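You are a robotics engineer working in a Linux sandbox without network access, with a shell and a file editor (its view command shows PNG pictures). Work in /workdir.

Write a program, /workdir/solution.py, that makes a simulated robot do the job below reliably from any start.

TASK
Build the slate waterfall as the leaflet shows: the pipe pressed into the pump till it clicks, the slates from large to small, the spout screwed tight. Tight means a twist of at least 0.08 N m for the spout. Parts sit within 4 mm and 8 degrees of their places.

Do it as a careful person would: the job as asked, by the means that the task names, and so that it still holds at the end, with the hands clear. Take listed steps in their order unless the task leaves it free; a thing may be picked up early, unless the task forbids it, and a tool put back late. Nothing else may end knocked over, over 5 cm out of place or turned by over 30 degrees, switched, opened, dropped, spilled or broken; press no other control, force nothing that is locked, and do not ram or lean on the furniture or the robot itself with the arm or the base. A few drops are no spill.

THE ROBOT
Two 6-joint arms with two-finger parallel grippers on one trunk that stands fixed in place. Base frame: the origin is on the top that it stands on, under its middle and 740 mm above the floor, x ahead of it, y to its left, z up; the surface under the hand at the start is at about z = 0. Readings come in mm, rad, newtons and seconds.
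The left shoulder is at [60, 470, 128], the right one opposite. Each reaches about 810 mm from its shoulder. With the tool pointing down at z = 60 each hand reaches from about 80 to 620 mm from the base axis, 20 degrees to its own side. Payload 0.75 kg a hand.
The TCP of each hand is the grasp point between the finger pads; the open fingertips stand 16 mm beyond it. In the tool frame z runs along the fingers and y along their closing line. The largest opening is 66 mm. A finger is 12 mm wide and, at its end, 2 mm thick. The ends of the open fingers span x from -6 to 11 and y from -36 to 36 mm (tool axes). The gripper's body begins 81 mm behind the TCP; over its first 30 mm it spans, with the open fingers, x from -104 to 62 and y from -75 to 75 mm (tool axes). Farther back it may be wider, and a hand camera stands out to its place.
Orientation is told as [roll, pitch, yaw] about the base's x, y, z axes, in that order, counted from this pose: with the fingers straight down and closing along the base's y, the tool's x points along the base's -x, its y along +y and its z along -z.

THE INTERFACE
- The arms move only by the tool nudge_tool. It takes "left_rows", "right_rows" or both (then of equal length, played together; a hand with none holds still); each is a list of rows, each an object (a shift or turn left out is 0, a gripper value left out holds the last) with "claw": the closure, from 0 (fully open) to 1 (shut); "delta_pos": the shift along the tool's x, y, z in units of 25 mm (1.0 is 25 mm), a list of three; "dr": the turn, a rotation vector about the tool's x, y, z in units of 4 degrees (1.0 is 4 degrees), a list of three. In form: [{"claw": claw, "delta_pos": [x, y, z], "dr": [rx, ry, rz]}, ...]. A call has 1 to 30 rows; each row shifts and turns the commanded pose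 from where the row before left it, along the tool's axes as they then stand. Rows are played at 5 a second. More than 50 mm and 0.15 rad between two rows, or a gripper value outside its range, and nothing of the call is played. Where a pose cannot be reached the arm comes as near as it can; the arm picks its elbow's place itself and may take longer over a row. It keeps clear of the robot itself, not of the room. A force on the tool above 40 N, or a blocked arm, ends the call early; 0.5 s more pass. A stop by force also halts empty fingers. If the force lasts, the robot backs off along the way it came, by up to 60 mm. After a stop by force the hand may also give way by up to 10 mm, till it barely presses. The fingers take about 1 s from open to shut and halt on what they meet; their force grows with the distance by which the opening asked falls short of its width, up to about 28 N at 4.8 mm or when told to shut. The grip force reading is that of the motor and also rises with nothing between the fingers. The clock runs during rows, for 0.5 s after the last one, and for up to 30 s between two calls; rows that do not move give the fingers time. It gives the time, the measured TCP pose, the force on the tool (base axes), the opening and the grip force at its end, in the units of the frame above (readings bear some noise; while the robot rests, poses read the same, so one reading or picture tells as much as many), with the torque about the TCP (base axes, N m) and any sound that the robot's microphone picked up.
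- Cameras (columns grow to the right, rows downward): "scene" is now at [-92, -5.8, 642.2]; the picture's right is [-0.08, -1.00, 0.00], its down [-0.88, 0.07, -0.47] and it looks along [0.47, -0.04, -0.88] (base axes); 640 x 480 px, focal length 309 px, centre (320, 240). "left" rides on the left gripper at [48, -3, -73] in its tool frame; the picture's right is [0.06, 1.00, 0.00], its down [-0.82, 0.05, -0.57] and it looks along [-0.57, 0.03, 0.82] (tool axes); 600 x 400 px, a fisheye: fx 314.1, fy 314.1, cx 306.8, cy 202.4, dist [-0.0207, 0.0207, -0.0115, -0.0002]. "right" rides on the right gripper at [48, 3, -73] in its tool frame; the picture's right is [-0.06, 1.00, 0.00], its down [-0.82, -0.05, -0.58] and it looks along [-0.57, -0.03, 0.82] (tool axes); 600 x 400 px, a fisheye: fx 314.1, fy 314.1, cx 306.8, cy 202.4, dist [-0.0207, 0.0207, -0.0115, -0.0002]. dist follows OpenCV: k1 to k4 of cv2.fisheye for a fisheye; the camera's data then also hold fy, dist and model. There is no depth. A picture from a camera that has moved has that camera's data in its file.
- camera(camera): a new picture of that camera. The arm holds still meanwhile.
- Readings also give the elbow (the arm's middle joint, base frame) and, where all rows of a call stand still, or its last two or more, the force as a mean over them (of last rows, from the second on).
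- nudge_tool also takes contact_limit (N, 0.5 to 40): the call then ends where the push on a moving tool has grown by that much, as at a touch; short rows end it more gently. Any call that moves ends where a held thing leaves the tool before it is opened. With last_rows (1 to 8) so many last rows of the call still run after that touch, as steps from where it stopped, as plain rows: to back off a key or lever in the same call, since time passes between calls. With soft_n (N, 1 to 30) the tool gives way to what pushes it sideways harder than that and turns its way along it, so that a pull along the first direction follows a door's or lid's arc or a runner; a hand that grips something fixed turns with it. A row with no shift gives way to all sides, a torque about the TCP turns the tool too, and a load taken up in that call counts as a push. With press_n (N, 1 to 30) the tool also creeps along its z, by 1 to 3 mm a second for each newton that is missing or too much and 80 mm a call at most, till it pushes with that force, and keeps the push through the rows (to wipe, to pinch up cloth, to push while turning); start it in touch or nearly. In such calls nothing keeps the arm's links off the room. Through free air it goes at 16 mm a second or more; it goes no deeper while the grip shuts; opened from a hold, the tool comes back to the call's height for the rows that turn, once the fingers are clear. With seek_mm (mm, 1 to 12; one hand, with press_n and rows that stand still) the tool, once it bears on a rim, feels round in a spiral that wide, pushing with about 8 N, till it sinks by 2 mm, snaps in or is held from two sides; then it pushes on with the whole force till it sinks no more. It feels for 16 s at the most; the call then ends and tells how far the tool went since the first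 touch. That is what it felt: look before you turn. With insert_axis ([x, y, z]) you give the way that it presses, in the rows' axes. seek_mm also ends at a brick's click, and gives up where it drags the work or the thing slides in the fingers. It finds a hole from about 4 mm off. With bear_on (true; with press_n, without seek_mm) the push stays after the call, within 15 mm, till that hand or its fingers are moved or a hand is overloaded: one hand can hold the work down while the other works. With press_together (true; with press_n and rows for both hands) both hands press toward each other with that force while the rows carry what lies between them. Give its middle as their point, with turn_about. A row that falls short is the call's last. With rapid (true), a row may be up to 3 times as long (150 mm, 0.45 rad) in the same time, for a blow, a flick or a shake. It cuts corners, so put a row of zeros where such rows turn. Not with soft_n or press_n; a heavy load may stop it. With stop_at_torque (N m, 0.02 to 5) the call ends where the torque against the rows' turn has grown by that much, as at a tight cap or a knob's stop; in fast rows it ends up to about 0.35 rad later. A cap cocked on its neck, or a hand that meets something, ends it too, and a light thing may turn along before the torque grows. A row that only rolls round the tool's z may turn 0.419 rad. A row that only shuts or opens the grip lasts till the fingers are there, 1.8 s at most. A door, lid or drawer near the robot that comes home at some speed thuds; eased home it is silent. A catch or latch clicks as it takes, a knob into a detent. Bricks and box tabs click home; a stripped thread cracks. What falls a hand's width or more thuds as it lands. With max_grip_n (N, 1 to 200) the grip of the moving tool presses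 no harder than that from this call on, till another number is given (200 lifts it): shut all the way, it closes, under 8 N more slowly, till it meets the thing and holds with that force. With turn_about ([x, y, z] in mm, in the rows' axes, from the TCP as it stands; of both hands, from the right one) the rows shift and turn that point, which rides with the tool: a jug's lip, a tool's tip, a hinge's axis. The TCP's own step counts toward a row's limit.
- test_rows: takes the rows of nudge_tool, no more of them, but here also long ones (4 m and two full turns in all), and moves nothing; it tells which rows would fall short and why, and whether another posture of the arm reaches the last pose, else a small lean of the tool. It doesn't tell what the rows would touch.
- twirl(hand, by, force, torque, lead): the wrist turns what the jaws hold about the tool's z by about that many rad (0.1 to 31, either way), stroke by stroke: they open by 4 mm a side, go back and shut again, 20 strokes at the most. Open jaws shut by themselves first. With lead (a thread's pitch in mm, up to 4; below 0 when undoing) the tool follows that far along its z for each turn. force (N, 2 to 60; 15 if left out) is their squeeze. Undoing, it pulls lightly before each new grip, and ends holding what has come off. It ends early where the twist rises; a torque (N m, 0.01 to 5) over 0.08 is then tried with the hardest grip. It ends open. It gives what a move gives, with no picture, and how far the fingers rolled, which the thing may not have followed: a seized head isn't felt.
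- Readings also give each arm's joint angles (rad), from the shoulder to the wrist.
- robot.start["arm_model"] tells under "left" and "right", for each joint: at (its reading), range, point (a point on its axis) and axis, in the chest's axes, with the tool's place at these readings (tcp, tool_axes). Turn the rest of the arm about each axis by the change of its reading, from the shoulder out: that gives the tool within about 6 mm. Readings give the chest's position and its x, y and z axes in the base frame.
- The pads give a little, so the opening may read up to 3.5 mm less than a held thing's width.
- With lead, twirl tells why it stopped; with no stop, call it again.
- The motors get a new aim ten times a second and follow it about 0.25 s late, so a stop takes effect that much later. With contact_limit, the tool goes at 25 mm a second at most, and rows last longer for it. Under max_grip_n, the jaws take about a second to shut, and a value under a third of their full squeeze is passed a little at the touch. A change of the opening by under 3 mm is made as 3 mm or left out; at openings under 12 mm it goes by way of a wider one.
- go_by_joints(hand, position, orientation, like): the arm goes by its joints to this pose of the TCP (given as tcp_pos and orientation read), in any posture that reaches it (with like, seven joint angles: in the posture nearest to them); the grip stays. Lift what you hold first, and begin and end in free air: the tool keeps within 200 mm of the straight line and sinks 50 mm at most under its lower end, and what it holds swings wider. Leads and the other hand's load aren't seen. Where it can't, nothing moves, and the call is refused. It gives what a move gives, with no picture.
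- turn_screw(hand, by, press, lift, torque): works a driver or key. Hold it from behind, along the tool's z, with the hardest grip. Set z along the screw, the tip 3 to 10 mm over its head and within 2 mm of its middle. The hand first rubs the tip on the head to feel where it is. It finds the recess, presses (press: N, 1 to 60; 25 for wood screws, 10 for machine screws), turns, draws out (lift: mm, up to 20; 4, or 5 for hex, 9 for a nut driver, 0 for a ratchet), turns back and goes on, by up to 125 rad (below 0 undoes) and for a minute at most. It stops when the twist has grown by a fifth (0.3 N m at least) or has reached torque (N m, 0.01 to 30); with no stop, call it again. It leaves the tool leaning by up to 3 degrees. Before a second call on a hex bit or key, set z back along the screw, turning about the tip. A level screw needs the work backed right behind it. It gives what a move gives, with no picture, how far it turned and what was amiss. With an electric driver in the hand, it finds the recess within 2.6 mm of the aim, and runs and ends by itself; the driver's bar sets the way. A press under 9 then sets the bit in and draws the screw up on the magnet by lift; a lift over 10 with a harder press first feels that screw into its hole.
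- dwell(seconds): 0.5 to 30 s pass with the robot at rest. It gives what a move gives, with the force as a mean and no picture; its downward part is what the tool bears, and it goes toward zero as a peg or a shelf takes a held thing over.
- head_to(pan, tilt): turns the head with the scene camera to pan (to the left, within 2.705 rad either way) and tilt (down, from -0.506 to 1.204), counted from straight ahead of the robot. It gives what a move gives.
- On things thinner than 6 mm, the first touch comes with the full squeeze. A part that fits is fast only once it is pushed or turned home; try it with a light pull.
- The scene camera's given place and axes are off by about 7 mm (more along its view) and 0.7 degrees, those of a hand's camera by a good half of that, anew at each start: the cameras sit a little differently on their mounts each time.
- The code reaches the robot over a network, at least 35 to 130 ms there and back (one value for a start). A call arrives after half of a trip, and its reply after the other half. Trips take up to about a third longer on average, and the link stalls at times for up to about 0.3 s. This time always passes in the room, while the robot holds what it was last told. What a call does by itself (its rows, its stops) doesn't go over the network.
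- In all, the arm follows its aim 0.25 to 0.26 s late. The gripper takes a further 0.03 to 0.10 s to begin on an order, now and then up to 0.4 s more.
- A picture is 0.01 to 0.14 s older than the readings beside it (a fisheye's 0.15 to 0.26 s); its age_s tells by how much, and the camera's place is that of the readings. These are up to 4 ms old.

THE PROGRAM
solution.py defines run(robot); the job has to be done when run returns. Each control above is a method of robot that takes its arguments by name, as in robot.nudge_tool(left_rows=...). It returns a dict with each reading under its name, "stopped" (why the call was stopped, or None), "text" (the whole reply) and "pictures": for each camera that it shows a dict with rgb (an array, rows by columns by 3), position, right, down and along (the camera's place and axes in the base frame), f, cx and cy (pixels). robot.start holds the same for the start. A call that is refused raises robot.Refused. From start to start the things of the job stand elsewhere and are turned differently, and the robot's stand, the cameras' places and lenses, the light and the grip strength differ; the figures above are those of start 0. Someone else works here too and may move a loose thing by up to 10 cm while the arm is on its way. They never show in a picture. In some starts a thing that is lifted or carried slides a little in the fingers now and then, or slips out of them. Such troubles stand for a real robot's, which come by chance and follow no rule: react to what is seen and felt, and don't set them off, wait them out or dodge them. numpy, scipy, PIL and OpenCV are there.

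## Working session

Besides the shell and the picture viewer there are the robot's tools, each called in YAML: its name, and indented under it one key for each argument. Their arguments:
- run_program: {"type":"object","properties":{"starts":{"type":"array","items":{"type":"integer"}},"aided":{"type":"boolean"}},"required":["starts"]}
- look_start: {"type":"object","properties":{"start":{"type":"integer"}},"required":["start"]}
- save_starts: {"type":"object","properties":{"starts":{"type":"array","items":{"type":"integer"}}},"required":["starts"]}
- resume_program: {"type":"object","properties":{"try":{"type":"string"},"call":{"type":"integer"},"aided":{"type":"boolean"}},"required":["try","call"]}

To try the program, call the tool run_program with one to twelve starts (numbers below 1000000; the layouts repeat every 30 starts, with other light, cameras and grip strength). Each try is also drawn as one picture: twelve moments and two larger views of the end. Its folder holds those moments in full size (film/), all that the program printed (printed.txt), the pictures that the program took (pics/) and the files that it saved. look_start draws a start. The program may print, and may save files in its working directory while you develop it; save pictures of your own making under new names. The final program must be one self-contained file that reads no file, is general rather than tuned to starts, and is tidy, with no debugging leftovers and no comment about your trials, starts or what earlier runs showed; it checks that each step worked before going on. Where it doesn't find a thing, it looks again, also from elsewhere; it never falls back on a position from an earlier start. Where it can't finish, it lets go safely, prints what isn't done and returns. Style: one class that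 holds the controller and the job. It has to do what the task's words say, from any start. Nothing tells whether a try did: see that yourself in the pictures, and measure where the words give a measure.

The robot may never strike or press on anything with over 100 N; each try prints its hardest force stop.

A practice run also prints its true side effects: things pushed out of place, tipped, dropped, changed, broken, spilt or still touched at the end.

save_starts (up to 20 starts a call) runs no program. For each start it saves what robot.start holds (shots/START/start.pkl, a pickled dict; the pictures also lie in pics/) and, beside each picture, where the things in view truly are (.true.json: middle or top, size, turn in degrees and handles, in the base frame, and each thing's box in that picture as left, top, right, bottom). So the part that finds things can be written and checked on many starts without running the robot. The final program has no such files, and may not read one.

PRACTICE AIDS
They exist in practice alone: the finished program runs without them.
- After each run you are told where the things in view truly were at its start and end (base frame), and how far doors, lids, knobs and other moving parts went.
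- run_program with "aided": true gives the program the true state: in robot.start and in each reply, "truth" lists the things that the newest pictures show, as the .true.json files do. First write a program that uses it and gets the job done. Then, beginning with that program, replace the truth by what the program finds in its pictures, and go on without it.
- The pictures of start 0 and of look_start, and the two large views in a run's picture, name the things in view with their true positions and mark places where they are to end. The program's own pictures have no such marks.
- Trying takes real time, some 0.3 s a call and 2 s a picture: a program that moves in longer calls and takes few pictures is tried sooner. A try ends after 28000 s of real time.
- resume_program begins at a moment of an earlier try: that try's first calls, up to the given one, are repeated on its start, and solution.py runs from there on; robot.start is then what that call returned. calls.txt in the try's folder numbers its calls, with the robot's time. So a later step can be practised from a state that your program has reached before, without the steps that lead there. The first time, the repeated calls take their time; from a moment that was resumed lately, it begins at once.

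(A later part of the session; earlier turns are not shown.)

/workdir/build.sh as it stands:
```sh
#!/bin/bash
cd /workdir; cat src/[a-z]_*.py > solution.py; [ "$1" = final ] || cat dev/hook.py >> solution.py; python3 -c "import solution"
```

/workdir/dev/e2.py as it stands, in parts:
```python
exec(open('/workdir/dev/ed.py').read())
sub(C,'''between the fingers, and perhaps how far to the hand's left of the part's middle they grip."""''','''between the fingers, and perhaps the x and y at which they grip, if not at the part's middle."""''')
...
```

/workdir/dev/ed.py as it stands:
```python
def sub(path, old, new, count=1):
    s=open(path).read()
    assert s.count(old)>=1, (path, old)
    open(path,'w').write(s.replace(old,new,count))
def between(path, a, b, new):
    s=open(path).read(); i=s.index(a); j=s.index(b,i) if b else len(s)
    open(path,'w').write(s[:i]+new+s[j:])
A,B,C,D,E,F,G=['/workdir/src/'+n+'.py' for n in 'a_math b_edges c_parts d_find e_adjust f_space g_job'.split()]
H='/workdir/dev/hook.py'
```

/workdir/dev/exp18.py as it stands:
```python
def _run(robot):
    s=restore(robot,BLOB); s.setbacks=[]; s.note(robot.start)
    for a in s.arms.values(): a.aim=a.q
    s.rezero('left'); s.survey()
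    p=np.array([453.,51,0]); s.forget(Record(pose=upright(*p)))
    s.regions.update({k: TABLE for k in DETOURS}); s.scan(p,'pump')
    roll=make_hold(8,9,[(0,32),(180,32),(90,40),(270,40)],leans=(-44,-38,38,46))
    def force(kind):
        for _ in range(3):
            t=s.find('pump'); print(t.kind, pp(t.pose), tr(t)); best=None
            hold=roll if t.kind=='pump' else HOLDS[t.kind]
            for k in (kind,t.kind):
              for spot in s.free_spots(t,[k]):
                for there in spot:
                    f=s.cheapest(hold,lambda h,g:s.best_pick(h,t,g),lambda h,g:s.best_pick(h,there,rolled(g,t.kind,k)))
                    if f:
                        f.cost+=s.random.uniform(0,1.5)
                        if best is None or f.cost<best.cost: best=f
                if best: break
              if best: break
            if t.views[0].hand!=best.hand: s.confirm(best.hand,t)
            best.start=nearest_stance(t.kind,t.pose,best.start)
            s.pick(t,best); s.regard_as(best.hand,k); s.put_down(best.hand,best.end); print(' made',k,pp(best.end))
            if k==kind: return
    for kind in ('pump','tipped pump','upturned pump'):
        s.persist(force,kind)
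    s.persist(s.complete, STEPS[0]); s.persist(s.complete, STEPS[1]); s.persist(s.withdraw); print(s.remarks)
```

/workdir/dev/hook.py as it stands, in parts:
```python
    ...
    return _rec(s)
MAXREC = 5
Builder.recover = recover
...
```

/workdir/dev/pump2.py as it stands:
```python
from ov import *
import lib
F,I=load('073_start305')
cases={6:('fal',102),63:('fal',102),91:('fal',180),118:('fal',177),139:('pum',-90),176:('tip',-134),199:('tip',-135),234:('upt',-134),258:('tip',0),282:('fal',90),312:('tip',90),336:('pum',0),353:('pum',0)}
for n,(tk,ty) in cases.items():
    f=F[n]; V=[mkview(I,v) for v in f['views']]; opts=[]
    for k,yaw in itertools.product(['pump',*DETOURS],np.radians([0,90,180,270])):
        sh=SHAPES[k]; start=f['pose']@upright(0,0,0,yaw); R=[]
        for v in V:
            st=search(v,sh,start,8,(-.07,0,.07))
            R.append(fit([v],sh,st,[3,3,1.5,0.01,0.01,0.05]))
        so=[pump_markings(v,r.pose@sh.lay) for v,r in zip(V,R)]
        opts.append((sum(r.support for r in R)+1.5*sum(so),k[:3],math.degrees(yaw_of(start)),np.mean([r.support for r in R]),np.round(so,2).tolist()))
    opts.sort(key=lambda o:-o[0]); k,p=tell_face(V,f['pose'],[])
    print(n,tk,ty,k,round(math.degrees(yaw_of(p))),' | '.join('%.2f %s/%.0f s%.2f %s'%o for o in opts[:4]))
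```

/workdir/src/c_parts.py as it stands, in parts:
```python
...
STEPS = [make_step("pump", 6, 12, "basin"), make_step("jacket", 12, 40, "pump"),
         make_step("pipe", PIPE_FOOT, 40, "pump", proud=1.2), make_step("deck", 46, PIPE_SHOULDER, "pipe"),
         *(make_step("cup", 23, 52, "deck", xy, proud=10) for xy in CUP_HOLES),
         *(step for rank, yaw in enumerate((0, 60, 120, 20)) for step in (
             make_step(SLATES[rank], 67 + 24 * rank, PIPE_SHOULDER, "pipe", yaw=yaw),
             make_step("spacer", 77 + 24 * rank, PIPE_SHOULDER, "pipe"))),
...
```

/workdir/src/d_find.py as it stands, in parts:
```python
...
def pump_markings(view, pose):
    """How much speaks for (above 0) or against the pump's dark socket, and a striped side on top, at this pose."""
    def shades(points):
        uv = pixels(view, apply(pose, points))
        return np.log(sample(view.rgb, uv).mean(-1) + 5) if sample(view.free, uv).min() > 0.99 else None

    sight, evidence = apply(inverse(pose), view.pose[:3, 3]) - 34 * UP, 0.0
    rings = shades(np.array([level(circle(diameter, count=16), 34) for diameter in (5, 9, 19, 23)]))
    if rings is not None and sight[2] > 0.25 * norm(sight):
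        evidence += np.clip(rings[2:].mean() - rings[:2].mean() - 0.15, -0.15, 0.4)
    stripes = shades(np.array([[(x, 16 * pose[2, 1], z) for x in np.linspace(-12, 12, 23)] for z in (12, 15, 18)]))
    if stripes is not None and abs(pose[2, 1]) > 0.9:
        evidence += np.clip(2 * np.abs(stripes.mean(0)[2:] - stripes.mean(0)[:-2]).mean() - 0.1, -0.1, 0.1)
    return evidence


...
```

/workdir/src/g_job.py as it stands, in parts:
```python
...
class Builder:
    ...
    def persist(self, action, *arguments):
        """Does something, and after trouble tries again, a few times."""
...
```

```bash
cd /workdir; python3 - <<'EOF'
exec(open('/workdir/dev/ed.py').read())
sub(D, "np.clip(rings[2:].mean() - rings[:2].mean() - 0.15, -0.15, 0.4)", "np.clip(2 * (rings[2:].mean() - rings[:2].mean()) - 0.22, -0.2, 0.4)")
EOF
cp dev/exp18.py dev/exp19.py; python3 - <<'EOF'
s=open('/workdir/dev/exp19.py').read()
i=s.index("    for kind in ('pump'")
s=s[:i]+"    s.persist(s.complete, STEPS[0]); s.persist(s.complete, STEPS[1]); s.persist(s.withdraw); print(s.remarks)\n"
open('/workdir/dev/exp19.py','w').write(s)
EOF
./mkexp runs/072_start305/ck_00_53.pkl exp19.py; (cd dev; python3 pump2.py | cut -c1-60)
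```

```text
runs/072_start305/ck_00_53.pkl
6 fal 102 fallen pump 103 3.65 fal/103 s0.78 [0.270000010728
63 fal 102 fallen pump 102 3.26 fal/102 s0.94 [0.10000000149
91 fal 180 fallen pump -180 3.79 fal/-180 s0.91 [0.100000001
118 fal 177 fallen pump 177 3.80 fal/177 s0.92 [0.5, 0.10000
139 pum -90 pump -90 4.67 pum/-90 s0.96 [0.4000000059604645,
176 tip -134 tipped pump -134 3.39 tip/-134 s0.93 [0.0, 0.4,
199 tip -135 tipped pump -135 2.74 tip/-135 s0.91 [0.0, 0.0,
234 upt -134 upturned pump -134 2.67 upt/-134 s0.89 [0.0, 0.
258 tip 0 tipped pump 1 3.42 tip/0 s0.94 [0.4, 0.0, 0.0] | 2
282 fal 90 fallen pump 90 3.21 fal/90 s0.92 [0.1000000014901
312 tip 90 tipped pump 90 2.67 tip/90 s0.89 [0.0, 0.0, 0.0] 
336 pum 0 pump 0 4.68 pum/-0 s0.96 [0.4000000059604645, 0.40
353 pum 0 pump 0 4.46 pum/-0 s0.89 [0.4000000059604645, 0.40
```

resume_program:
  try: "072_start305"
  call: 75
  aided: true

```text
start 305: the program ran to its end; ended at 605 s after 371 calls; force stops 0; side effects: none; picture: runs/074_start305/film.png
truly, at the start (base frame, mm): waterfall basin middle [316.0, 134.0, 28.0], turned -85.0 degrees; cordless pump middle [453.0, 51.0, 17.0], turned -42.0 degrees; filter jacket middle [75.0, 139.0, 13.0], turned -122.0 degrees; basin deck middle [428.0, 460.0, 11.0], turned -104.0 degrees; largest slate middle [280.0, -186.0, 5.0], turned -66.0 degrees; spacer middle [621.0, -236.0, 7.0], turned -149.0 degrees; large slate middle [127.0, 44.0, 5.0], turned -172.0 degrees; spacer middle [447.0, -91.0, 7.0], turned 29.0 degrees; middle slate middle [400.0, -194.0, 5.0], turned -124.0 degrees; spacer middle [614.0, -349.0, 7.0], turned -157.0 degrees; small slate middle [68.0, -314.0, 5.0], turned 108.0 degrees; spacer middle [541.0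, -209.0, 7.0], turned -17.0 degrees; smallest slate middle [372.0, -348.0, 5.0], turned -173.0 degrees; plant cup middle [198.0, -313.0, 33.0], turned 149.0 degrees; plant cup middle [443.0, -316.0, 33.0], turned 4.0 degrees; riser pipe middle [281.0, 443.0, 84.0], turned -92.0 degrees
truly, at the end (base frame, mm): waterfall basin middle [316.0, 134.0, 28.0], turned -85.0 degrees; cordless pump middle [316.0, 134.0, 23.0], turned -85.0 degrees; filter jacket middle [317.0, 133.0, 25.0], turned -85.0 degrees; basin deck middle [428.0, 460.0, 11.0], turned -104.0 degrees; largest slate middle [280.0, -186.0, 5.0], turned -66.0 degrees; spacer middle [621.0, -236.0, 7.0], turned -149.0 degrees; large slate middle [127.0, 44.0, 5.0], turned -172.0 degrees; spacer middle [447.0, -91.0, 7.0], turned 29.0 degrees; middle slate middle [400.0, -194.0, 5.0], turned -124.0 degrees; spacer middle [614.0, -349.0, 7.0], turned -157.0 degrees; small slate middle [68.0, -314.0, 5.0], turned 108.0 degrees; spacer middle [541.0, -209.0, 7.0], turned -17.0 degrees; smallest slate middle [372.0, -348.0, 5.0], turned -173.0 degrees; plant cup middle [198.0, -313.0, 33.0], turned 149.0 degrees; plant cup middle [443.0, -316.0, 33.0], turned 4.0 degrees; riser pipe middle [281.0, 443.0, 84.0], turned -92.0 degrees
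[]
rec 2 tests 113 END t=605 cpu=40 pics=49 mem=309
```

```bash
cd /workdir; grep -v "steps\|check_guide" runs/074_start305/log.txt | cut -c1-215 | head -40; ls runs/072_start313/ck_00*
```

```text
 166 survey -> leaflets [array([537.4, 108.4]), array([ 533.7, -799.5]), array([ 368.6, 1025.4])] deck(428,461)1.83 pipe(281,442)1.74 jacket(85,135)0.97 largest(290,-188)0.96 large(138,43)0.95 small(76,-314)0.95 sma
 182 install ======== pump
 198 face fallen pump 3 views fal/103#22:3.69 fal/-78#16:3.17 upt/12#43:2.39 upt/-168#37:2.38 tip/97#34:2.28
 198 confirm -> True left fallen pump (442.7 14.1 -0.0 y102.9 t0.0) 1.69 #51 true cordless pump [442.0, 13.0, 16.0] y-168
 198 plan_relay -> right lean -38 w 40 cost 8.6 from (442.7 14.1 -0.0 y102.9 t0.0) to (100.0 -125.0 0.0 y45.0 t0.0)
 270 calibrated right [0.26, 0.31, 0.31, 0.33, 0.3, 0.5, 0.27, 0.38, 0.29] [-0.2 -0.   0.1  1.4 -0.7  1.2] [0.5 0.2 0.3]
 286 face fallen pump 3 views fal/102#100:3.15 upt/13#133:2.64 upt/-167#127:2.64 fal/14#109:2.35 fal/-78#106:2.35
 286 confirm -> True right fallen pump (442.7 14.1 0.0 y102.1 t0.0) 1.83 #138 true cordless pump [442.0, 13.0, 16.0] y-168
 286 pick fallen pump right lean -38 w 40 cost 8.6 from (442.7 14.1 0.0 y102.1 t0.0) to (100.0 -125.0 0.0 y45.0 t0.0)
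 298 closely fallen pump joint #139 0.55 alone #141 0.79 ALONE moved [1.1 2.  0.1] [0.  0.  1.8]
 311 check_hold -> #143 sup 0.84 moved [-1.2  0.8 -0. ] [-0.1 -0.8 -0. ] at (439.9 14.1 97.5 y104.1 t0.5) w39.5
 311 pick -> width 39.5
 311 put_down (100.0 -125.0 0.0 y45.0 t0.0)
 328 check_hold -> #144 sup 0.90 moved [-0.  0. -0.] [ 0. -0. -0.] at (99.6 -124.7 97.6 y45.1 t0.4) w39.5
 334 lower -> CONTACT 20:-2.1,-2.7,-1.9|2 12:-0.5,-1.6,-0.9|1 6:-0.1,-1.2,-2.2|1 2:-0.1,1.2,1.0|4 -1:0.1,2.8,3.8|7
 356 face fallen pump 3 views fal/45#158:3.21 upt/-44#191:2.52 upt/136#185:2.52 pum/-45#155:2.38 pum/135#149:2.34
 356 confirm -> True right fallen pump (103.6 -120.8 0.0 y45.4 t0.0) 1.85 #198 true cordless pump [100.0, -122.0, 16.0] y135
 388 face fallen pump 3 views fal/45#218:3.74 fal/-135#212:3.14 tip/-45#227:2.26 upt/-44#239:2.22 upt/136#245:2.22
 388 confirm -> True left fallen pump (101.7 -121.5 0.0 y45.4 t0.0) 1.81 #252 true cordless pump [100.0, -122.0, 16.0] y135
 388 pick fallen pump left lean -38 w 40 cost 6.2 from (101.7 -121.5 0.0 y45.4 t0.0) to (316.7 134.8 6.0 y-84.8 t0.0)
 400 closely fallen pump joint #253 0.00 alone #255 0.00  moved [0. 0. 0.] [0. 0. 0.]
 400 TROUBLE in pick the fallen pump isn't where it was
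 400 recover 
 405 install ======== pump
 425 confirm -> False right fallen pump (101.7 -121.5 0.0 y45.4 t0.0) 1.81 #257
 444 face fallen pump 3 views fal/49#280:3.14 upt/-40#301:2.56 upt/140#295:2.56 tip/139#283:2.17 tip/49#292:2.07
 444 confirm -> True right fallen pump (106.5 -209.9 0.0 y49.8 t0.0) 1.82 #310 true cordless pump [104.0, -212.0, 16.0] y139
 472 face fallen pump 3 views fal/50#330:4.28 fal/-129#324:3.06 tip/52#342:2.49 tip/141#345:2.42 upt/141#357:2.37
 472 confirm -> True left fallen pump (105.4 -211.0 0.0 y49.8 t0.0) 1.72 #363 true cordless pump [104.0, -212.0, 16.0] y139
 472 pick fallen pump left lean 46 w 40 cost 6.2 from (105.4 -211.0 0.0 y49.8 t0.0) to (316.7 134.8 6.0 y-84.8 t0.0)
 481 closely fallen pump joint #365 0.86 alone #366 0.91  moved [-0.3  0.  -1.4] [0.  0.  0.4]
 494 check_hold -> #368 sup 0.70 moved [-0.9  0.6  0.9] [ 0.4  1.5 -0.3] at (104.1 -209.5 97.2 y49.6 t1.0) w39.5
 494 pick -> width 39.5
 494 place left
 504 check_hold -> #369 sup 0.85 moved [ 0. -0.  0.] [-0. -0. -0.] at (317.8 136.0 97.5 y-84.7 t0.4) w39.5
 507 check_hold -> #370 sup 0.76 moved [ 0. -0.  0.] [-0.  0.  0.] at (317.5 137.3 39.5 y-84.7 t0.7) w39.5
 511 lower -> 36:0.6,-0.2,-1.8|1 30:-0.4,0.2,-1.8|0 25:-0.5,0.4,0.8|2 21:0.4,0.5,-0.3|1 18:0.7,0.1,-0.6|0
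 516 lower -> CONTACT 4:0.4,-0.1,1.8|6 1:0.3,-0.2,4.8|7
 516 insert -> True rel (0.2 0.2 -0.2 y0.2 t0.1)
 533 measure -> pump seen True #378 sup 0.86 rel (0.3 -0.1 6.0 y-179.6 t0.2)
runs/072_start313/ck_00_53.pkl
```

```bash
cd /workdir; sed -i 's/^MAXREC = 5/MAXREC = 8/' dev/hook.py; ./build.sh; awk 'length>120 {print FILENAME": "$0}' src/*.py
cat > dev/verify.py <<'EOF'
# verify.py < pasted "truly, at the end" lines are not saved; this checks from a run's text file if there is one
EOF
rm dev/verify.py; ls runs/074_start305
```

```text
calls.txt
ck_00_16.pkl
ck_01_305.pkl
film
film.png
fits.pkl
log.txt
pics
printed.txt
solution.py
steps.pkl
```

run_program:
  starts: [315,316,317,318,319,320,321,322]
  aided: true

```text
start 315: the program ran to its end; ended at 2554 s after 2290 calls; force stops 0; side effects: none; picture: runs/075_start315/film.png
truly, at the start (base frame, mm): waterfall basin middle [385.0, 252.0, 28.0], turned -89.0 degrees; cordless pump middle [267.0, 507.0, 17.0], turned 106.0 degrees; filter jacket middle [175.0, 720.0, 13.0], turned 107.0 degrees; basin deck middle [411.0, 511.0, 11.0], turned -96.0 degrees; largest slate middle [225.0, 219.0, 5.0], turned -89.0 degrees; spacer middle [259.0, 31.0, 7.0], turned 41.0 degrees; large slate middle [122.0, 318.0, 5.0], turned -123.0 degrees; spacer middle [74.0, 170.0, 7.0], turned 28.0 degrees; middle slate middle [386.0, 12.0, 5.0], turned 132.0 degrees; spacer middle [567.0, -171.0, 7.0], turned -160.0 degrees; small slate middle [391.0, -146.0, 5.0], turned -105.0 degrees; spacer middle [93.0, 31.0, 7.0], turned -85.0 degrees; smallest slate middle [559.0, -73.0, 5.0], turned -154.0 degrees; plant cup middle [198.0, 46.0, 33.0], turned -124.0 degrees; plant cup middle [243.0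, -113.0, 33.0], turned 144.0 degrees; riser pipe middle [228.0, 593.0, 84.0], turned -87.0 degrees
truly, at the end (base frame, mm): waterfall basin middle [385.0, 252.0, 28.0], turned -89.0 degrees; basin deck middle [385.0, 252.0, 57.0], turned -89.0 degrees; largest slate middle [386.0, 252.0, 72.0], turned 90.0 degrees; large slate middle [385.0, 251.0, 96.0], turned 150.0 degrees; middle slate middle [386.0, 252.0, 120.0], turned -150.0 degrees; small slate middle [386.0, 252.0, 144.0], turned -69.0 degrees; spacer middle [385.0, 252.0, 156.0], turned 50.0 degrees; smallest slate middle [385.0, 252.0, 168.0], turned -1.0 degrees; plant cup middle [433.0, 175.0, 56.0], turned -18.0 degrees; plant cup middle [339.0, 329.0, 56.0], turned 169.0 degrees; spout middle [385.0, 252.0, 189.0], turned 136.0 degrees; pipe holder middle [228.0, 593.0, 15.0], turned -87.0 degrees; garden base middle [305.0, -580.0, 12.0], turned -90.0 degrees; wiper head middle [55.0, 935.0, 23.0], turned -90.0 degrees; cottage middle [250.0, -385.0, 26.0], turned -90.0 degrees; rake head middle [105.0, 995.0, 22.0], turned -90.0 degrees
The waterfall is built.
rec 4 tests 703 END t=2554 cpu=92 pics=209 mem=373

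start 316: the program ran to its end; ended at 1863 s after 1571 calls; force stops 0; side effects: none; picture: runs/075_start316/film.png
truly, at the start (base frame, mm): waterfall basin middle [323.0, 87.0, 28.0], turned -88.0 degrees; cordless pump middle [439.0, 491.0, 17.0], turned -65.0 degrees; filter jacket middle [156.0, 286.0, 13.0], turned -29.0 degrees; basin deck middle [412.0, 333.0, 11.0], turned -95.0 degrees; largest slate middle [312.0, -99.0, 5.0], turned -180.0 degrees; spacer middle [328.0, -281.0, 7.0], turned -41.0 degrees; large slate middle [162.0, -27.0, 5.0], turned -155.0 degrees; spacer middle [279.0, -281.0, 7.0], turned -23.0 degrees; middle slate middle [413.0, -378.0, 5.0], turned 77.0 degrees; spacer middle [478.0, 115.0, 7.0], turned -142.0 degrees; small slate middle [147.0, -134.0, 5.0], turned 13.0 degrees; spacer middle [330.0, -195.0, 7.0], turned -41.0 degrees; smallest slate middle [263.0, -197.0, 5.0], turned 5.0 degrees; plant cup middle [62.0, -280.0, 33.0], turned -23.0 degrees; plant cup middle [568.0, -257.0, 33.0], turned -76.0 degrees; riser pipe middle [261.0, 462.0, 84.0], turned -98.0 degrees
truly, at the end (base frame, mm): waterfall basin middle [323.0, 87.0, 28.0], turned -88.0 degrees; basin deck middle [323.0, 87.0, 57.0], turned -88.0 degrees; largest slate middle [323.0, 87.0, 72.0], turned 92.0 degrees; large slate middle [323.0, 87.0, 96.0], turned -28.0 degrees; middle slate middle [323.0, 87.0, 120.0], turned -149.0 degrees; spacer middle [323.0, 87.0, 156.0], turned -113.0 degrees; small slate middle [323.0, 87.0, 144.0], turned 112.0 degrees; smallest slate middle [323.0, 87.0, 168.0], turned -177.0 degrees; plant cup middle [275.0, 164.0, 56.0], turned 172.0 degrees; plant cup middle [371.0,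 10.0, 56.0], turned -73.0 degrees; spout middle [323.0, 87.0, 189.0], turned 120.0 degrees; wiper head middle [55.0, 735.0, 23.0], turned -90.0 degrees; rake head middle [105.0, 795.0, 22.0], turned -90.0 degrees; cottage middle [250.0, -585.0, 26.0], turned -90.0 degrees; brush head middle [5.0, 795.0, 20.0], turned -90.0 degrees; fir trunk middle [335.0, -595.0, 34.0], turned -90.0 degrees
The waterfall is built.
rec 1 tests 217 END t=1863 cpu=75 pics=163 mem=393

start 317: the program ran to its end; ended at 2313 s after 2844 calls; force stops 0; side effects: none; picture: runs/075_start317/film.png
truly, at the start (base frame, mm): waterfall basin middle [320.0, 157.0, 28.0], turned -91.0 degrees; cordless pump middle [304.0, 671.0, 17.0], turned -124.0 degrees; filter jacket middle [259.0, 380.0, 13.0], turned 75.0 degrees; basin deck middle [417.0, 416.0, 11.0], turned -90.0 degrees; largest slate middle [183.0, 101.0, 5.0], turned 94.0 degrees; spacer middle [473.0, 193.0, 7.0], turned -118.0 degrees; large slate middle [362.0, -16.0, 5.0], turned -16.0 degrees; spacer middle [134.0, 5.0, 7.0], turned 26.0 degrees; middle slate middle [148.0, -130.0, 5.0], turned 12.0 degrees; spacer middle [430.0, -145.0, 7.0], turned -49.0 degrees; small slate middle [153.0, -308.0, 5.0], turned -132.0 degrees; spacer middle [288.0, -104.0, 7.0], turned 33.0 degrees; smallest slate middle [239.0, -27.0, 5.0], turned 12.0 degrees; plant cup middle [487.0, -223.0, 33.0], turned -69.0 degrees; plant cup middle [382.0, -288.0, 33.0], turned 66.0 degrees; riser pipe middle [250.0, 562.0, 84.0], turned -97.0 degrees
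truly, at the end (base frame, mm): waterfall basin middle [321.0, 157.0, 28.0], turned -91.0 degrees; basin deck middle [321.0, 157.0, 57.0], turned 89.0 degrees; largest slate middle [322.0, 157.0, 72.0], turned 88.0 degrees; spacer middle [321.0, 157.0, 156.0], turned -76.0 degrees; large slate middle [321.0, 157.0, 96.0], turned -32.0 degrees; middle slate middle [321.0, 157.0, 120.0], turned -153.0 degrees; small slate middle [321.0, 157.0, 144.0], turned -72.0 degrees; smallest slate middle [321.0, 157.0, 168.0], turned -3.0 degrees; plant cup middle [366.0, 79.0, 56.0], turned -147.0 degrees; plant cup middle [278.0, 237.0, 56.0], turned 155.0 degrees; spout middle [321.0, 157.0, 189.0], turned 83.0 degrees; wiper head middle [55.0, 835.0, 23.0], turned -90.0 degrees; pipe holder middle [250.0, 562.0, 15.0], turned -97.0 degrees; garden base middle [305.0, -680.0, 12.0], turned -90.0 degrees; cottage middle [250.0, -485.0, 26.0], turned -90.0 degrees; brush head middle [5.0, 895.0, 20.0], turned -90.0 degrees
The waterfall is built.
rec 1 tests 1394 END t=2313 cpu=113 pics=173 mem=375

start 318: the program ran to its end; ended at 1907 s after 1552 calls; force stops 0; side effects: none; picture: runs/075_start318/film.png
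truly, at the start (base frame, mm): waterfall basin middle [307.0, 45.0, 28.0], turned -87.0 degrees; cordless pump middle [431.0, 138.0, 17.0], turned -4.0 degrees; filter jacket middle [122.0, 119.0, 13.0], turned 19.0 degrees; basin deck middle [338.0, 349.0, 11.0], turned 87.0 degrees; largest slate middle [106.0, -144.0, 5.0], turned 5.0 degrees; spacer middle [315.0, -252.0, 7.0], turned 9.0 degrees; large slate middle [432.0, -187.0, 5.0], turned 69.0 degrees; spacer middle [510.0, -341.0, 7.0], turned 61.0 degrees; middle slate middle [291.0, -172.0, 5.0], turned -23.0 degrees; spacer middle [344.0, -452.0, 7.0], turned -15.0 degrees; small slate middle [387.0, -340.0, 5.0], turned 60.0 degrees; spacer middle [216.0, -309.0, 7.0], turned 9.0 degrees; smallest slate middle [572.0, -320.0, 5.0], turned 95.0 degrees; plant cup middle [424.0, -434.0, 33.0], turned -43.0 degrees; plant cup middle [103.0, -340.0, 33.0], turned 45.0 degrees; riser pipe middle [180.0, 328.0, 84.0], turned -106.0 degrees
truly, at the end (base frame, mm): waterfall basin middle [307.0, 45.0, 28.0], turned -87.0 degrees; basin deck middle [307.0, 46.0, 57.0], turned -87.0 degrees; largest slate middle [307.0, 45.0, 72.0], turned -88.0 degrees; large slate middle [307.0, 45.0, 96.0], turned 152.0 degrees; spacer middle [307.0, 46.0, 156.0], turned 79.0 degrees; middle slate middle [307.0, 46.0, 120.0], turned -148.0 degrees; small slate middle [307.0, 46.0, 144.0], turned -69.0 degrees; smallest slate middle [307.0, 45.0, 168.0], turned -3.0 degrees; plant cup middle [258.0, 122.0, 56.0], turned 81.0 degrees; plant cup middle [357.0, -30.0, 56.0], turned 122.0 degrees; spout middle [307.0, 45.0, 189.0], turned -126.0 degrees; wiper head middle [55.0, 685.0, 23.0], turned -90.0 degrees; rake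 head middle [105.0, 745.0, 22.0], turned -90.0 degrees; cottage middle [250.0, -635.0, 26.0], turned -90.0 degrees; brush head middle [5.0, 745.0, 20.0], turned -90.0 degrees; cottage roof middle [250.0, -540.0, 16.0], turned -90.0 degrees
The waterfall is built.
rec 3 tests 165 END t=1907 cpu=74 pics=166 mem=385

start 319: the program ran to its end; ended at 1895 s after 1581 calls; force stops 0; side effects: none; picture: runs/075_start319/film.png
truly, at the start (base frame, mm): waterfall basin middle [374.0, 29.0, 28.0], turned -180.0 degrees; cordless pump middle [438.0, -109.0, 17.0], turned 130.0 degrees; filter jacket middle [146.0, 256.0, 13.0], turned 100.0 degrees; basin deck middle [395.0, 289.0, 11.0], turned -92.0 degrees; largest slate middle [167.0, 36.0, 5.0], turned 28.0 degrees; spacer middle [435.0, -380.0, 7.0], turned -167.0 degrees; large slate middle [434.0, -213.0, 5.0], turned 149.0 degrees; spacer middle [242.0, -381.0, 7.0], turned 150.0 degrees; middle slate middle [138.0, -151.0, 5.0], turned -47.0 degrees; spacer middle [333.0, -379.0, 7.0], turned 176.0 degrees; small slate middle [324.0, -312.0, 5.0], turned 169.0 degrees; spacer middle [534.0, -273.0, 7.0], turned -161.0 degrees; smallest slate middle [528.0, -460.0, 5.0], turned -15.0 degrees; plant cup middle [193.0, -61.0, 33.0], turned 66.0 degrees; plant cup middle [345.0, -441.0, 33.0], turned 67.0 degrees; riser pipe middle [273.0, 376.0, 84.0], turned -80.0 degrees
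truly, at the end (base frame, mm): waterfall basin middle [374.0, 29.0, 28.0], turned -180.0 degrees; basin deck middle [373.0, 29.0, 57.0], turned -180.0 degrees; largest slate middle [374.0, 29.0, 72.0], turned 0.0 degrees; large slate middle [374.0, 29.0, 96.0], turned -120.0 degrees; middle slate middle [374.0, 29.0, 120.0], turned -60.0 degrees; small slate middle [374.0, 28.0, 144.0], turned -159.0 degrees; smallest slate middle [374.0, 28.0, 168.0], turned 88.0 degrees; plant cup middle [451.0, 75.0, 56.0], turned 25.0 degrees; plant cup middle [295.0, -17.0, 56.0], turned 146.0 degrees; spout middle [374.0, 29.0, 189.0], turned 121.0 degrees; tamper head middle [155.0, 635.0, 21.0], turned -90.0 degrees; wiper head middle [55.0, 635.0, 23.0], turned -90.0 degrees; brush head middle [5.0, 695.0, 20.0], turned -90.0 degrees; spade head middle [205.0, 695.0, 26.0], turned -90.0 degrees; cottage middle [250.0, -685.0, 26.0], turned -90.0 degrees; cottage roof middle [250.0, -590.0, 16.0], turned -90.0 degrees
The waterfall is built.
rec 2 tests 166 END t=1895 cpu=72 pics=167 mem=388

start 320: the program ran to its end; ended at 2054 s after 1737 calls; force stops 0; side effects: none; picture: runs/075_start320/film.png
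truly, at the start (base frame, mm): waterfall basin middle [270.0, -2.0, 28.0], turned -88.0 degrees; cordless pump middle [391.0, 26.0, 17.0], turned 176.0 degrees; filter jacket middle [138.0, 207.0, 13.0], turned 40.0 degrees; basin deck middle [357.0, 244.0, 11.0], turned -93.0 degrees; largest slate middle [107.0, -10.0, 5.0], turned 73.0 degrees; spacer middle [522.0, -357.0, 7.0], turned -100.0 degrees; large slate middle [376.0, -188.0, 5.0], turned 28.0 degrees; spacer middle [192.0, -248.0, 7.0], turned 91.0 degrees; middle slate middle [262.0, -191.0, 5.0], turned -85.0 degrees; spacer middle [385.0, -59.0, 7.0], turned -85.0 degrees; small slate middle [204.0, -319.0, 5.0], turned 152.0 degrees; spacer middle [225.0, -432.0, 7.0], turned 162.0 degrees; smallest slate middle [400.0, -311.0, 5.0], turned -116.0 degrees; plant cup middle [72.0, -256.0, 33.0], turned 68.0 degrees; plant cup middle [322.0, -384.0, 33.0], turned -146.0 degrees; riser pipe middle [222.0, 330.0, 84.0], turned -64.0 degrees
truly, at the end (base frame, mm): waterfall basin middle [270.0, -2.0, 28.0], turned -88.0 degrees; basin deck middle [271.0, -2.0, 57.0], turned -88.0 degrees; largest slate middle [271.0, -2.0, 72.0], turned -88.0 degrees; large slate middle [270.0, -2.0, 96.0], turned 151.0 degrees; middle slate middle [271.0, -2.0, 120.0], turned -149.0 degrees; small slate middle [271.0, -2.0, 144.0], turned 111.0 degrees; smallest slate middle [271.0, -2.0, 168.0], turned -179.0 degrees; plant cup middle [319.0, -78.0, 56.0], turned 114.0 degrees; plant cup middle [222.0, 75.0, 56.0], turned -145.0 degrees; spout middle [270.0, -2.0, 189.0], turned 20.0 degrees; cottage middle [200.0, -685.0, 26.0], turned -90.0 degrees; rake head middle [55.0, 695.0, 22.0], turned -90.0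 degrees; wiper head middle [5.0, 635.0, 23.0], turned -90.0 degrees; cottage roof middle [200.0, -590.0, 16.0], turned -90.0 degrees; fir trunk middle [285.0, -695.0, 34.0], turned -90.0 degrees; chimney middle [210.0, -520.0, 19.0], turned -90.0 degrees
The waterfall is built.
rec 1 tests 379 END t=2054 cpu=77 pics=161 mem=383

start 321: the program ran to its end; ended at 1963 s after 1643 calls; force stops 0; side effects: none; picture: runs/075_start321/film.png
truly, at the start (base frame, mm): waterfall basin middle [272.0, 67.0, 28.0], turned -92.0 degrees; cordless pump middle [415.0, 110.0, 17.0], turned -34.0 degrees; filter jacket middle [90.0, 226.0, 13.0], turned 134.0 degrees; basin deck middle [375.0, 317.0, 11.0], turned -89.0 degrees; largest slate middle [248.0, -156.0, 5.0], turned -69.0 degrees; spacer middle [199.0, -253.0, 7.0], turned -81.0 degrees; large slate middle [377.0, -183.0, 5.0], turned -36.0 degrees; spacer middle [93.0, -139.0, 7.0], turned 22.0 degrees; middle slate middle [106.0, 59.0, 5.0], turned -155.0 degrees; spacer middle [380.0, -100.0, 7.0], turned 24.0 degrees; small slate middle [559.0, -289.0, 5.0], turned -16.0 degrees; spacer middle [182.0, -342.0, 7.0], turned -128.0 degrees; smallest slate middle [375.0, -378.0, 5.0], turned 152.0 degrees; plant cup middle [160.0, -140.0, 33.0], turned 98.0 degrees; plant cup middle [542.0, -442.0, 33.0], turned 16.0 degrees; riser pipe middle [222.0, 294.0, 84.0], turned -91.0 degrees
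truly, at the end (base frame, mm): waterfall basin middle [272.0, 67.0, 28.0], turned -92.0 degrees; basin deck middle [273.0, 68.0, 57.0], turned -92.0 degrees; largest slate middle [272.0, 68.0, 72.0], turned -93.0 degrees; spacer middle [272.0, 68.0, 156.0], turned -39.0 degrees; large slate middle [273.0, 67.0, 96.0], turned 147.0 degrees; middle slate middle [273.0, 67.0, 120.0], turned -153.0 degrees; small slate middle [272.0, 68.0, 144.0], turned 107.0 degrees; smallest slate middle [272.0, 67.0, 168.0], turned -1.0 degrees; plant cup middle [315.0, -12.0, 56.0], turned -158.0 degrees; plant cup middle [230.0, 147.0, 56.0], turned 85.0 degrees; spout middle [272.0, 68.0, 189.0], turned 138.0 degrees; tamper head middle [105.0, 685.0, 21.0], turned -90.0 degrees; wiper head middle [5.0, 685.0, 23.0], turned -90.0 degrees; cottage middle [200.0, -635.0, 26.0], turned -90.0 degrees; rake head middle [55.0, 745.0, 22.0], turned -90.0 degrees; cottage roof middle [200.0, -540.0, 16.0], turned -90.0 degrees
The waterfall is built.
rec 1 tests 295 END t=1963 cpu=72 pics=157 mem=384

start 322: the program ran to its end; ended at 2012 s after 1765 calls; force stops 0; side effects: none; picture: runs/075_start322/film.png
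truly, at the start (base frame, mm): waterfall basin middle [306.0, 61.0, 28.0], turned 10.0 degrees; cordless pump middle [278.0, 439.0, 17.0], turned -151.0 degrees; filter jacket middle [221.0, 261.0, 13.0], turned 76.0 degrees; basin deck middle [443.0, 357.0, 11.0], turned -74.0 degrees; largest slate middle [37.0, -189.0, 5.0], turned 86.0 degrees; spacer middle [447.0, -404.0, 7.0], turned 106.0 degrees; large slate middle [408.0, -188.0, 5.0], turned -115.0 degrees; spacer middle [478.0, -303.0, 7.0], turned -92.0 degrees; middle slate middle [201.0, -169.0, 5.0], turned -85.0 degrees; spacer middle [583.0, -442.0, 7.0], turned 94.0 degrees; small slate middle [212.0, -383.0, 5.0], turned -118.0 degrees; spacer middle [426.0, -450.0, 7.0], turned -94.0 degrees; smallest slate middle [293.0, -258.0, 5.0], turned 80.0 degrees; plant cup middle [507.0, -243.0, 33.0], turned -57.0 degrees; plant cup middle [318.0, -506.0, 33.0], turned 162.0 degrees; riser pipe middle [196.0, 356.0, 84.0], turned -112.0 degrees
truly, at the end (base frame, mm): waterfall basin middle [306.0, 61.0, 28.0], turned 10.0 degrees; basin deck middle [305.0, 61.0, 57.0], turned -170.0 degrees; largest slate middle [305.0, 61.0, 72.0], turned -170.0 degrees; large slate middle [306.0, 61.0, 96.0], turned -109.0 degrees; middle slate middle [305.0, 61.0, 120.0], turned -50.0 degrees; small slate middle [305.0, 61.0, 144.0], turned 29.0 degrees; smallest slate middle [305.0, 62.0, 168.0], turned 100.0 degrees; plant cup middle [237.0, 2.0, 56.0], turned -30.0 degrees; plant cup middle [374.0, 121.0, 56.0], turned -3.0 degrees; spout middle [305.0, 61.0, 189.0], turned 144.0 degrees; wiper head middle [55.0, 635.0, 23.0], turned -90.0 degrees; rake head middle [105.0, 695.0, 22.0], turned -90.0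 degrees; brush head middle [5.0, 695.0, 20.0], turned -90.0 degrees; cottage middle [250.0, -685.0, 26.0], turned -90.0 degrees; cottage roof middle [250.0, -590.0, 16.0], turned -90.0 degrees; green tool handle middle [45.0, 800.0, 8.0], turned -90.0 degrees
The waterfall is built.
rec 2 tests 376 END t=2012 cpu=96 pics=174 mem=392
```

```bash
cd /workdir; ls; ls runs | tail -20; wc -l src/*.py solution.py; cat build.sh
```

```text
build.sh
dev
final_071.py
lg
mkexp
pics
runs
shots
solution.py
src
src_040
src_049
src_051
src_054
src_055
src_058
src_065
src_070
st
start0
view
071_start306
071_start307
072_start305
072_start308
072_start309
072_start310
072_start311
072_start312
072_start313
072_start314
073_start305
074_start305
075_start315
075_start316
075_start317
075_start318
075_start319
075_start320
075_start321
075_start322
   235 src/a_math.py
   217 src/b_edges.py
   199 src/c_parts.py
   155 src/d_find.py
    59 src/e_adjust.py
   107 src/f_space.py
  1296 src/g_job.py
  2443 solution.py
  4711 total
#!/bin/bash
cd /workdir; cat src/[a-z]_*.py > solution.py; [ "$1" = final ] || cat dev/hook.py >> solution.py; python3 -c "import solution"
```

```bash
cd /workdir; W=150 ./st 075_start315 075_start318 | cut -c1-170 | head -150
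```

```text
## 075_start315 The waterfall is built. rec 4 tests 703 END t=2554 cpu=92 pics=209 mem=373 
 435 REPLY  None ['heard: snap']
1232 put_down (150.0 0.0 0.0 y105.0 t0.0)
1407 put_down (175.0 0.0 0.0 y90.0 t0.0)
1518 confirm -> False right spacer (250.7 -286.1 0.0 y0.0 t0.0) 0.53 #767
1522 confirm -> False right spacer (250.7 -316.9 0.0 y0.0 t0.0) 0.51 #768
1545 confirm -> False right spacer (250.7 -317.0 0.0 y0.0 t0.0) 0.55 #769
1549 confirm -> False right spacer (251.3 -287.0 0.0 y0.0 t0.0) 0.55 #770 true cottage roof [250.0, -290.0, 16.0] y-90
1553 confirm -> False right spacer (339.3 -388.5 0.0 y0.0 t0.0) 0.51 #771 true fir trunk [335.0, -395.0, 34.0] y-90
1681 TROUBLE in fetch no spacer was found
1703 confirm -> False right spacer (250.8 -319.8 0.0 y0.0 t0.0) 0.54 #772
1706 confirm -> False right spacer (251.8 -287.1 0.0 y0.0 t0.0) 0.50 #773 true cottage roof [250.0, -290.0, 16.0] y-90
1835 TROUBLE in fetch no spacer was found
1856 confirm -> False right spacer (251.6 -288.8 0.0 y0.0 t0.0) 0.52 #774 true cottage roof [250.0, -290.0, 16.0] y-90
1860 confirm -> False right spacer (242.8 -314.3 0.0 y0.0 t0.0) 0.50 #775
2003 REPLY  stopped in row 9 (right hand): the held thing left the tool []
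2003 TROUBLE in pick the right arm was stopped: stopped in row 9 (right hand): the held thing left the tool
2036 put_down (175.0 0.0 0.0 y90.0 t0.0)
pump:121 jacket:207 pipe:314 deck:452 cup:541 cup:684 largest:759 spacer:848 large:942 spacer:1018 middle:1091 spacer:1161 small:1361 spacer:1501 spacer:1683 spacer:1837 
## 075_start318 The waterfall is built. rec 3 tests 165 END t=1907 cpu=74 pics=166 mem=385 
 142 TROUBLE in pick the pump isn't where it was
 149 confirm -> False left pump (419.8 134.1 0.0 y175.6 t0.0) 1.92 #114
 394 REPLY  None ['heard: snap']
 879 put_down (100.0 -150.0 0.0 y90.0 t0.0)
1254 REPLY  stopped in row 9 (right hand): the held thing left the tool []
1254 TROUBLE in place the right arm was stopped: stopped in row 9 (right hand): the held thing left the tool
1861 review -> FAULT sits off its place
pump:118 pump:146 jacket:218 pipe:282 deck:409 cup:496 cup:627 largest:698 spacer:773 large:852 spacer:988 middle:1079 spacer:1150 small:1221 small:1264 spacer:1329 small
```

```bash
cd /workdir; cat st; cat lg; ls runs/075_start315 | head -30; sed -n 1,5p runs/075_start315/printed.txt | cut -c1-200; grep -n "" runs/075_start315/printed.txt | awk -F: '$2+0>=1480 || 1' | wc -l
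```

```text
#!/bin/bash
# st run...: short story of each run
for r in "$@"; do echo "## $(ls -d /workdir/runs/$r* | xargs basename) $(tail -2 /workdir/runs/$r*/printed.txt | tr '\n' ' ' | cut -c1-200)"
grep -E "TROUBLE|REPLY|REFUSED|SKIPPED|confirm -> False|insert -> False|ease_in|enter -> False|put_down|FAULT" /workdir/runs/$r*/log.txt | sed 's/; the commanded pose is now the measured one//; s/nudge_tool//' | cut -c1-${W:-170}
grep "install ==" /workdir/runs/$r*/log.txt | awk '{printf "%s:%s ", $4, $1}'; echo; done
#!/bin/bash
# lg run [pattern]
grep -E "${2:-.}" /workdir/runs/$1*/log.txt | cut -c1-${W:-330}
calls.txt
ck_00_54.pkl
ck_01_119.pkl
ck_02_187.pkl
ck_03_294.pkl
ck_04_363.pkl
ck_05_450.pkl
ck_06_532.pkl
ck_07_598.pkl
ck_08_708.pkl
ck_09_776.pkl
ck_10_837.pkl
ck_11_892.pkl
ck_12_1367.pkl
ck_13_1498.pkl
ck_14_1850.pkl
ck_15_2003.pkl
ck_tight_2055.pkl
film
film.png
fits.pkl
log.txt
pics
printed.txt
solution.py
steps.pkl
The waterfall is built.
rec 4 tests 703 END t=2554 cpu=92 pics=209 mem=373
2
```

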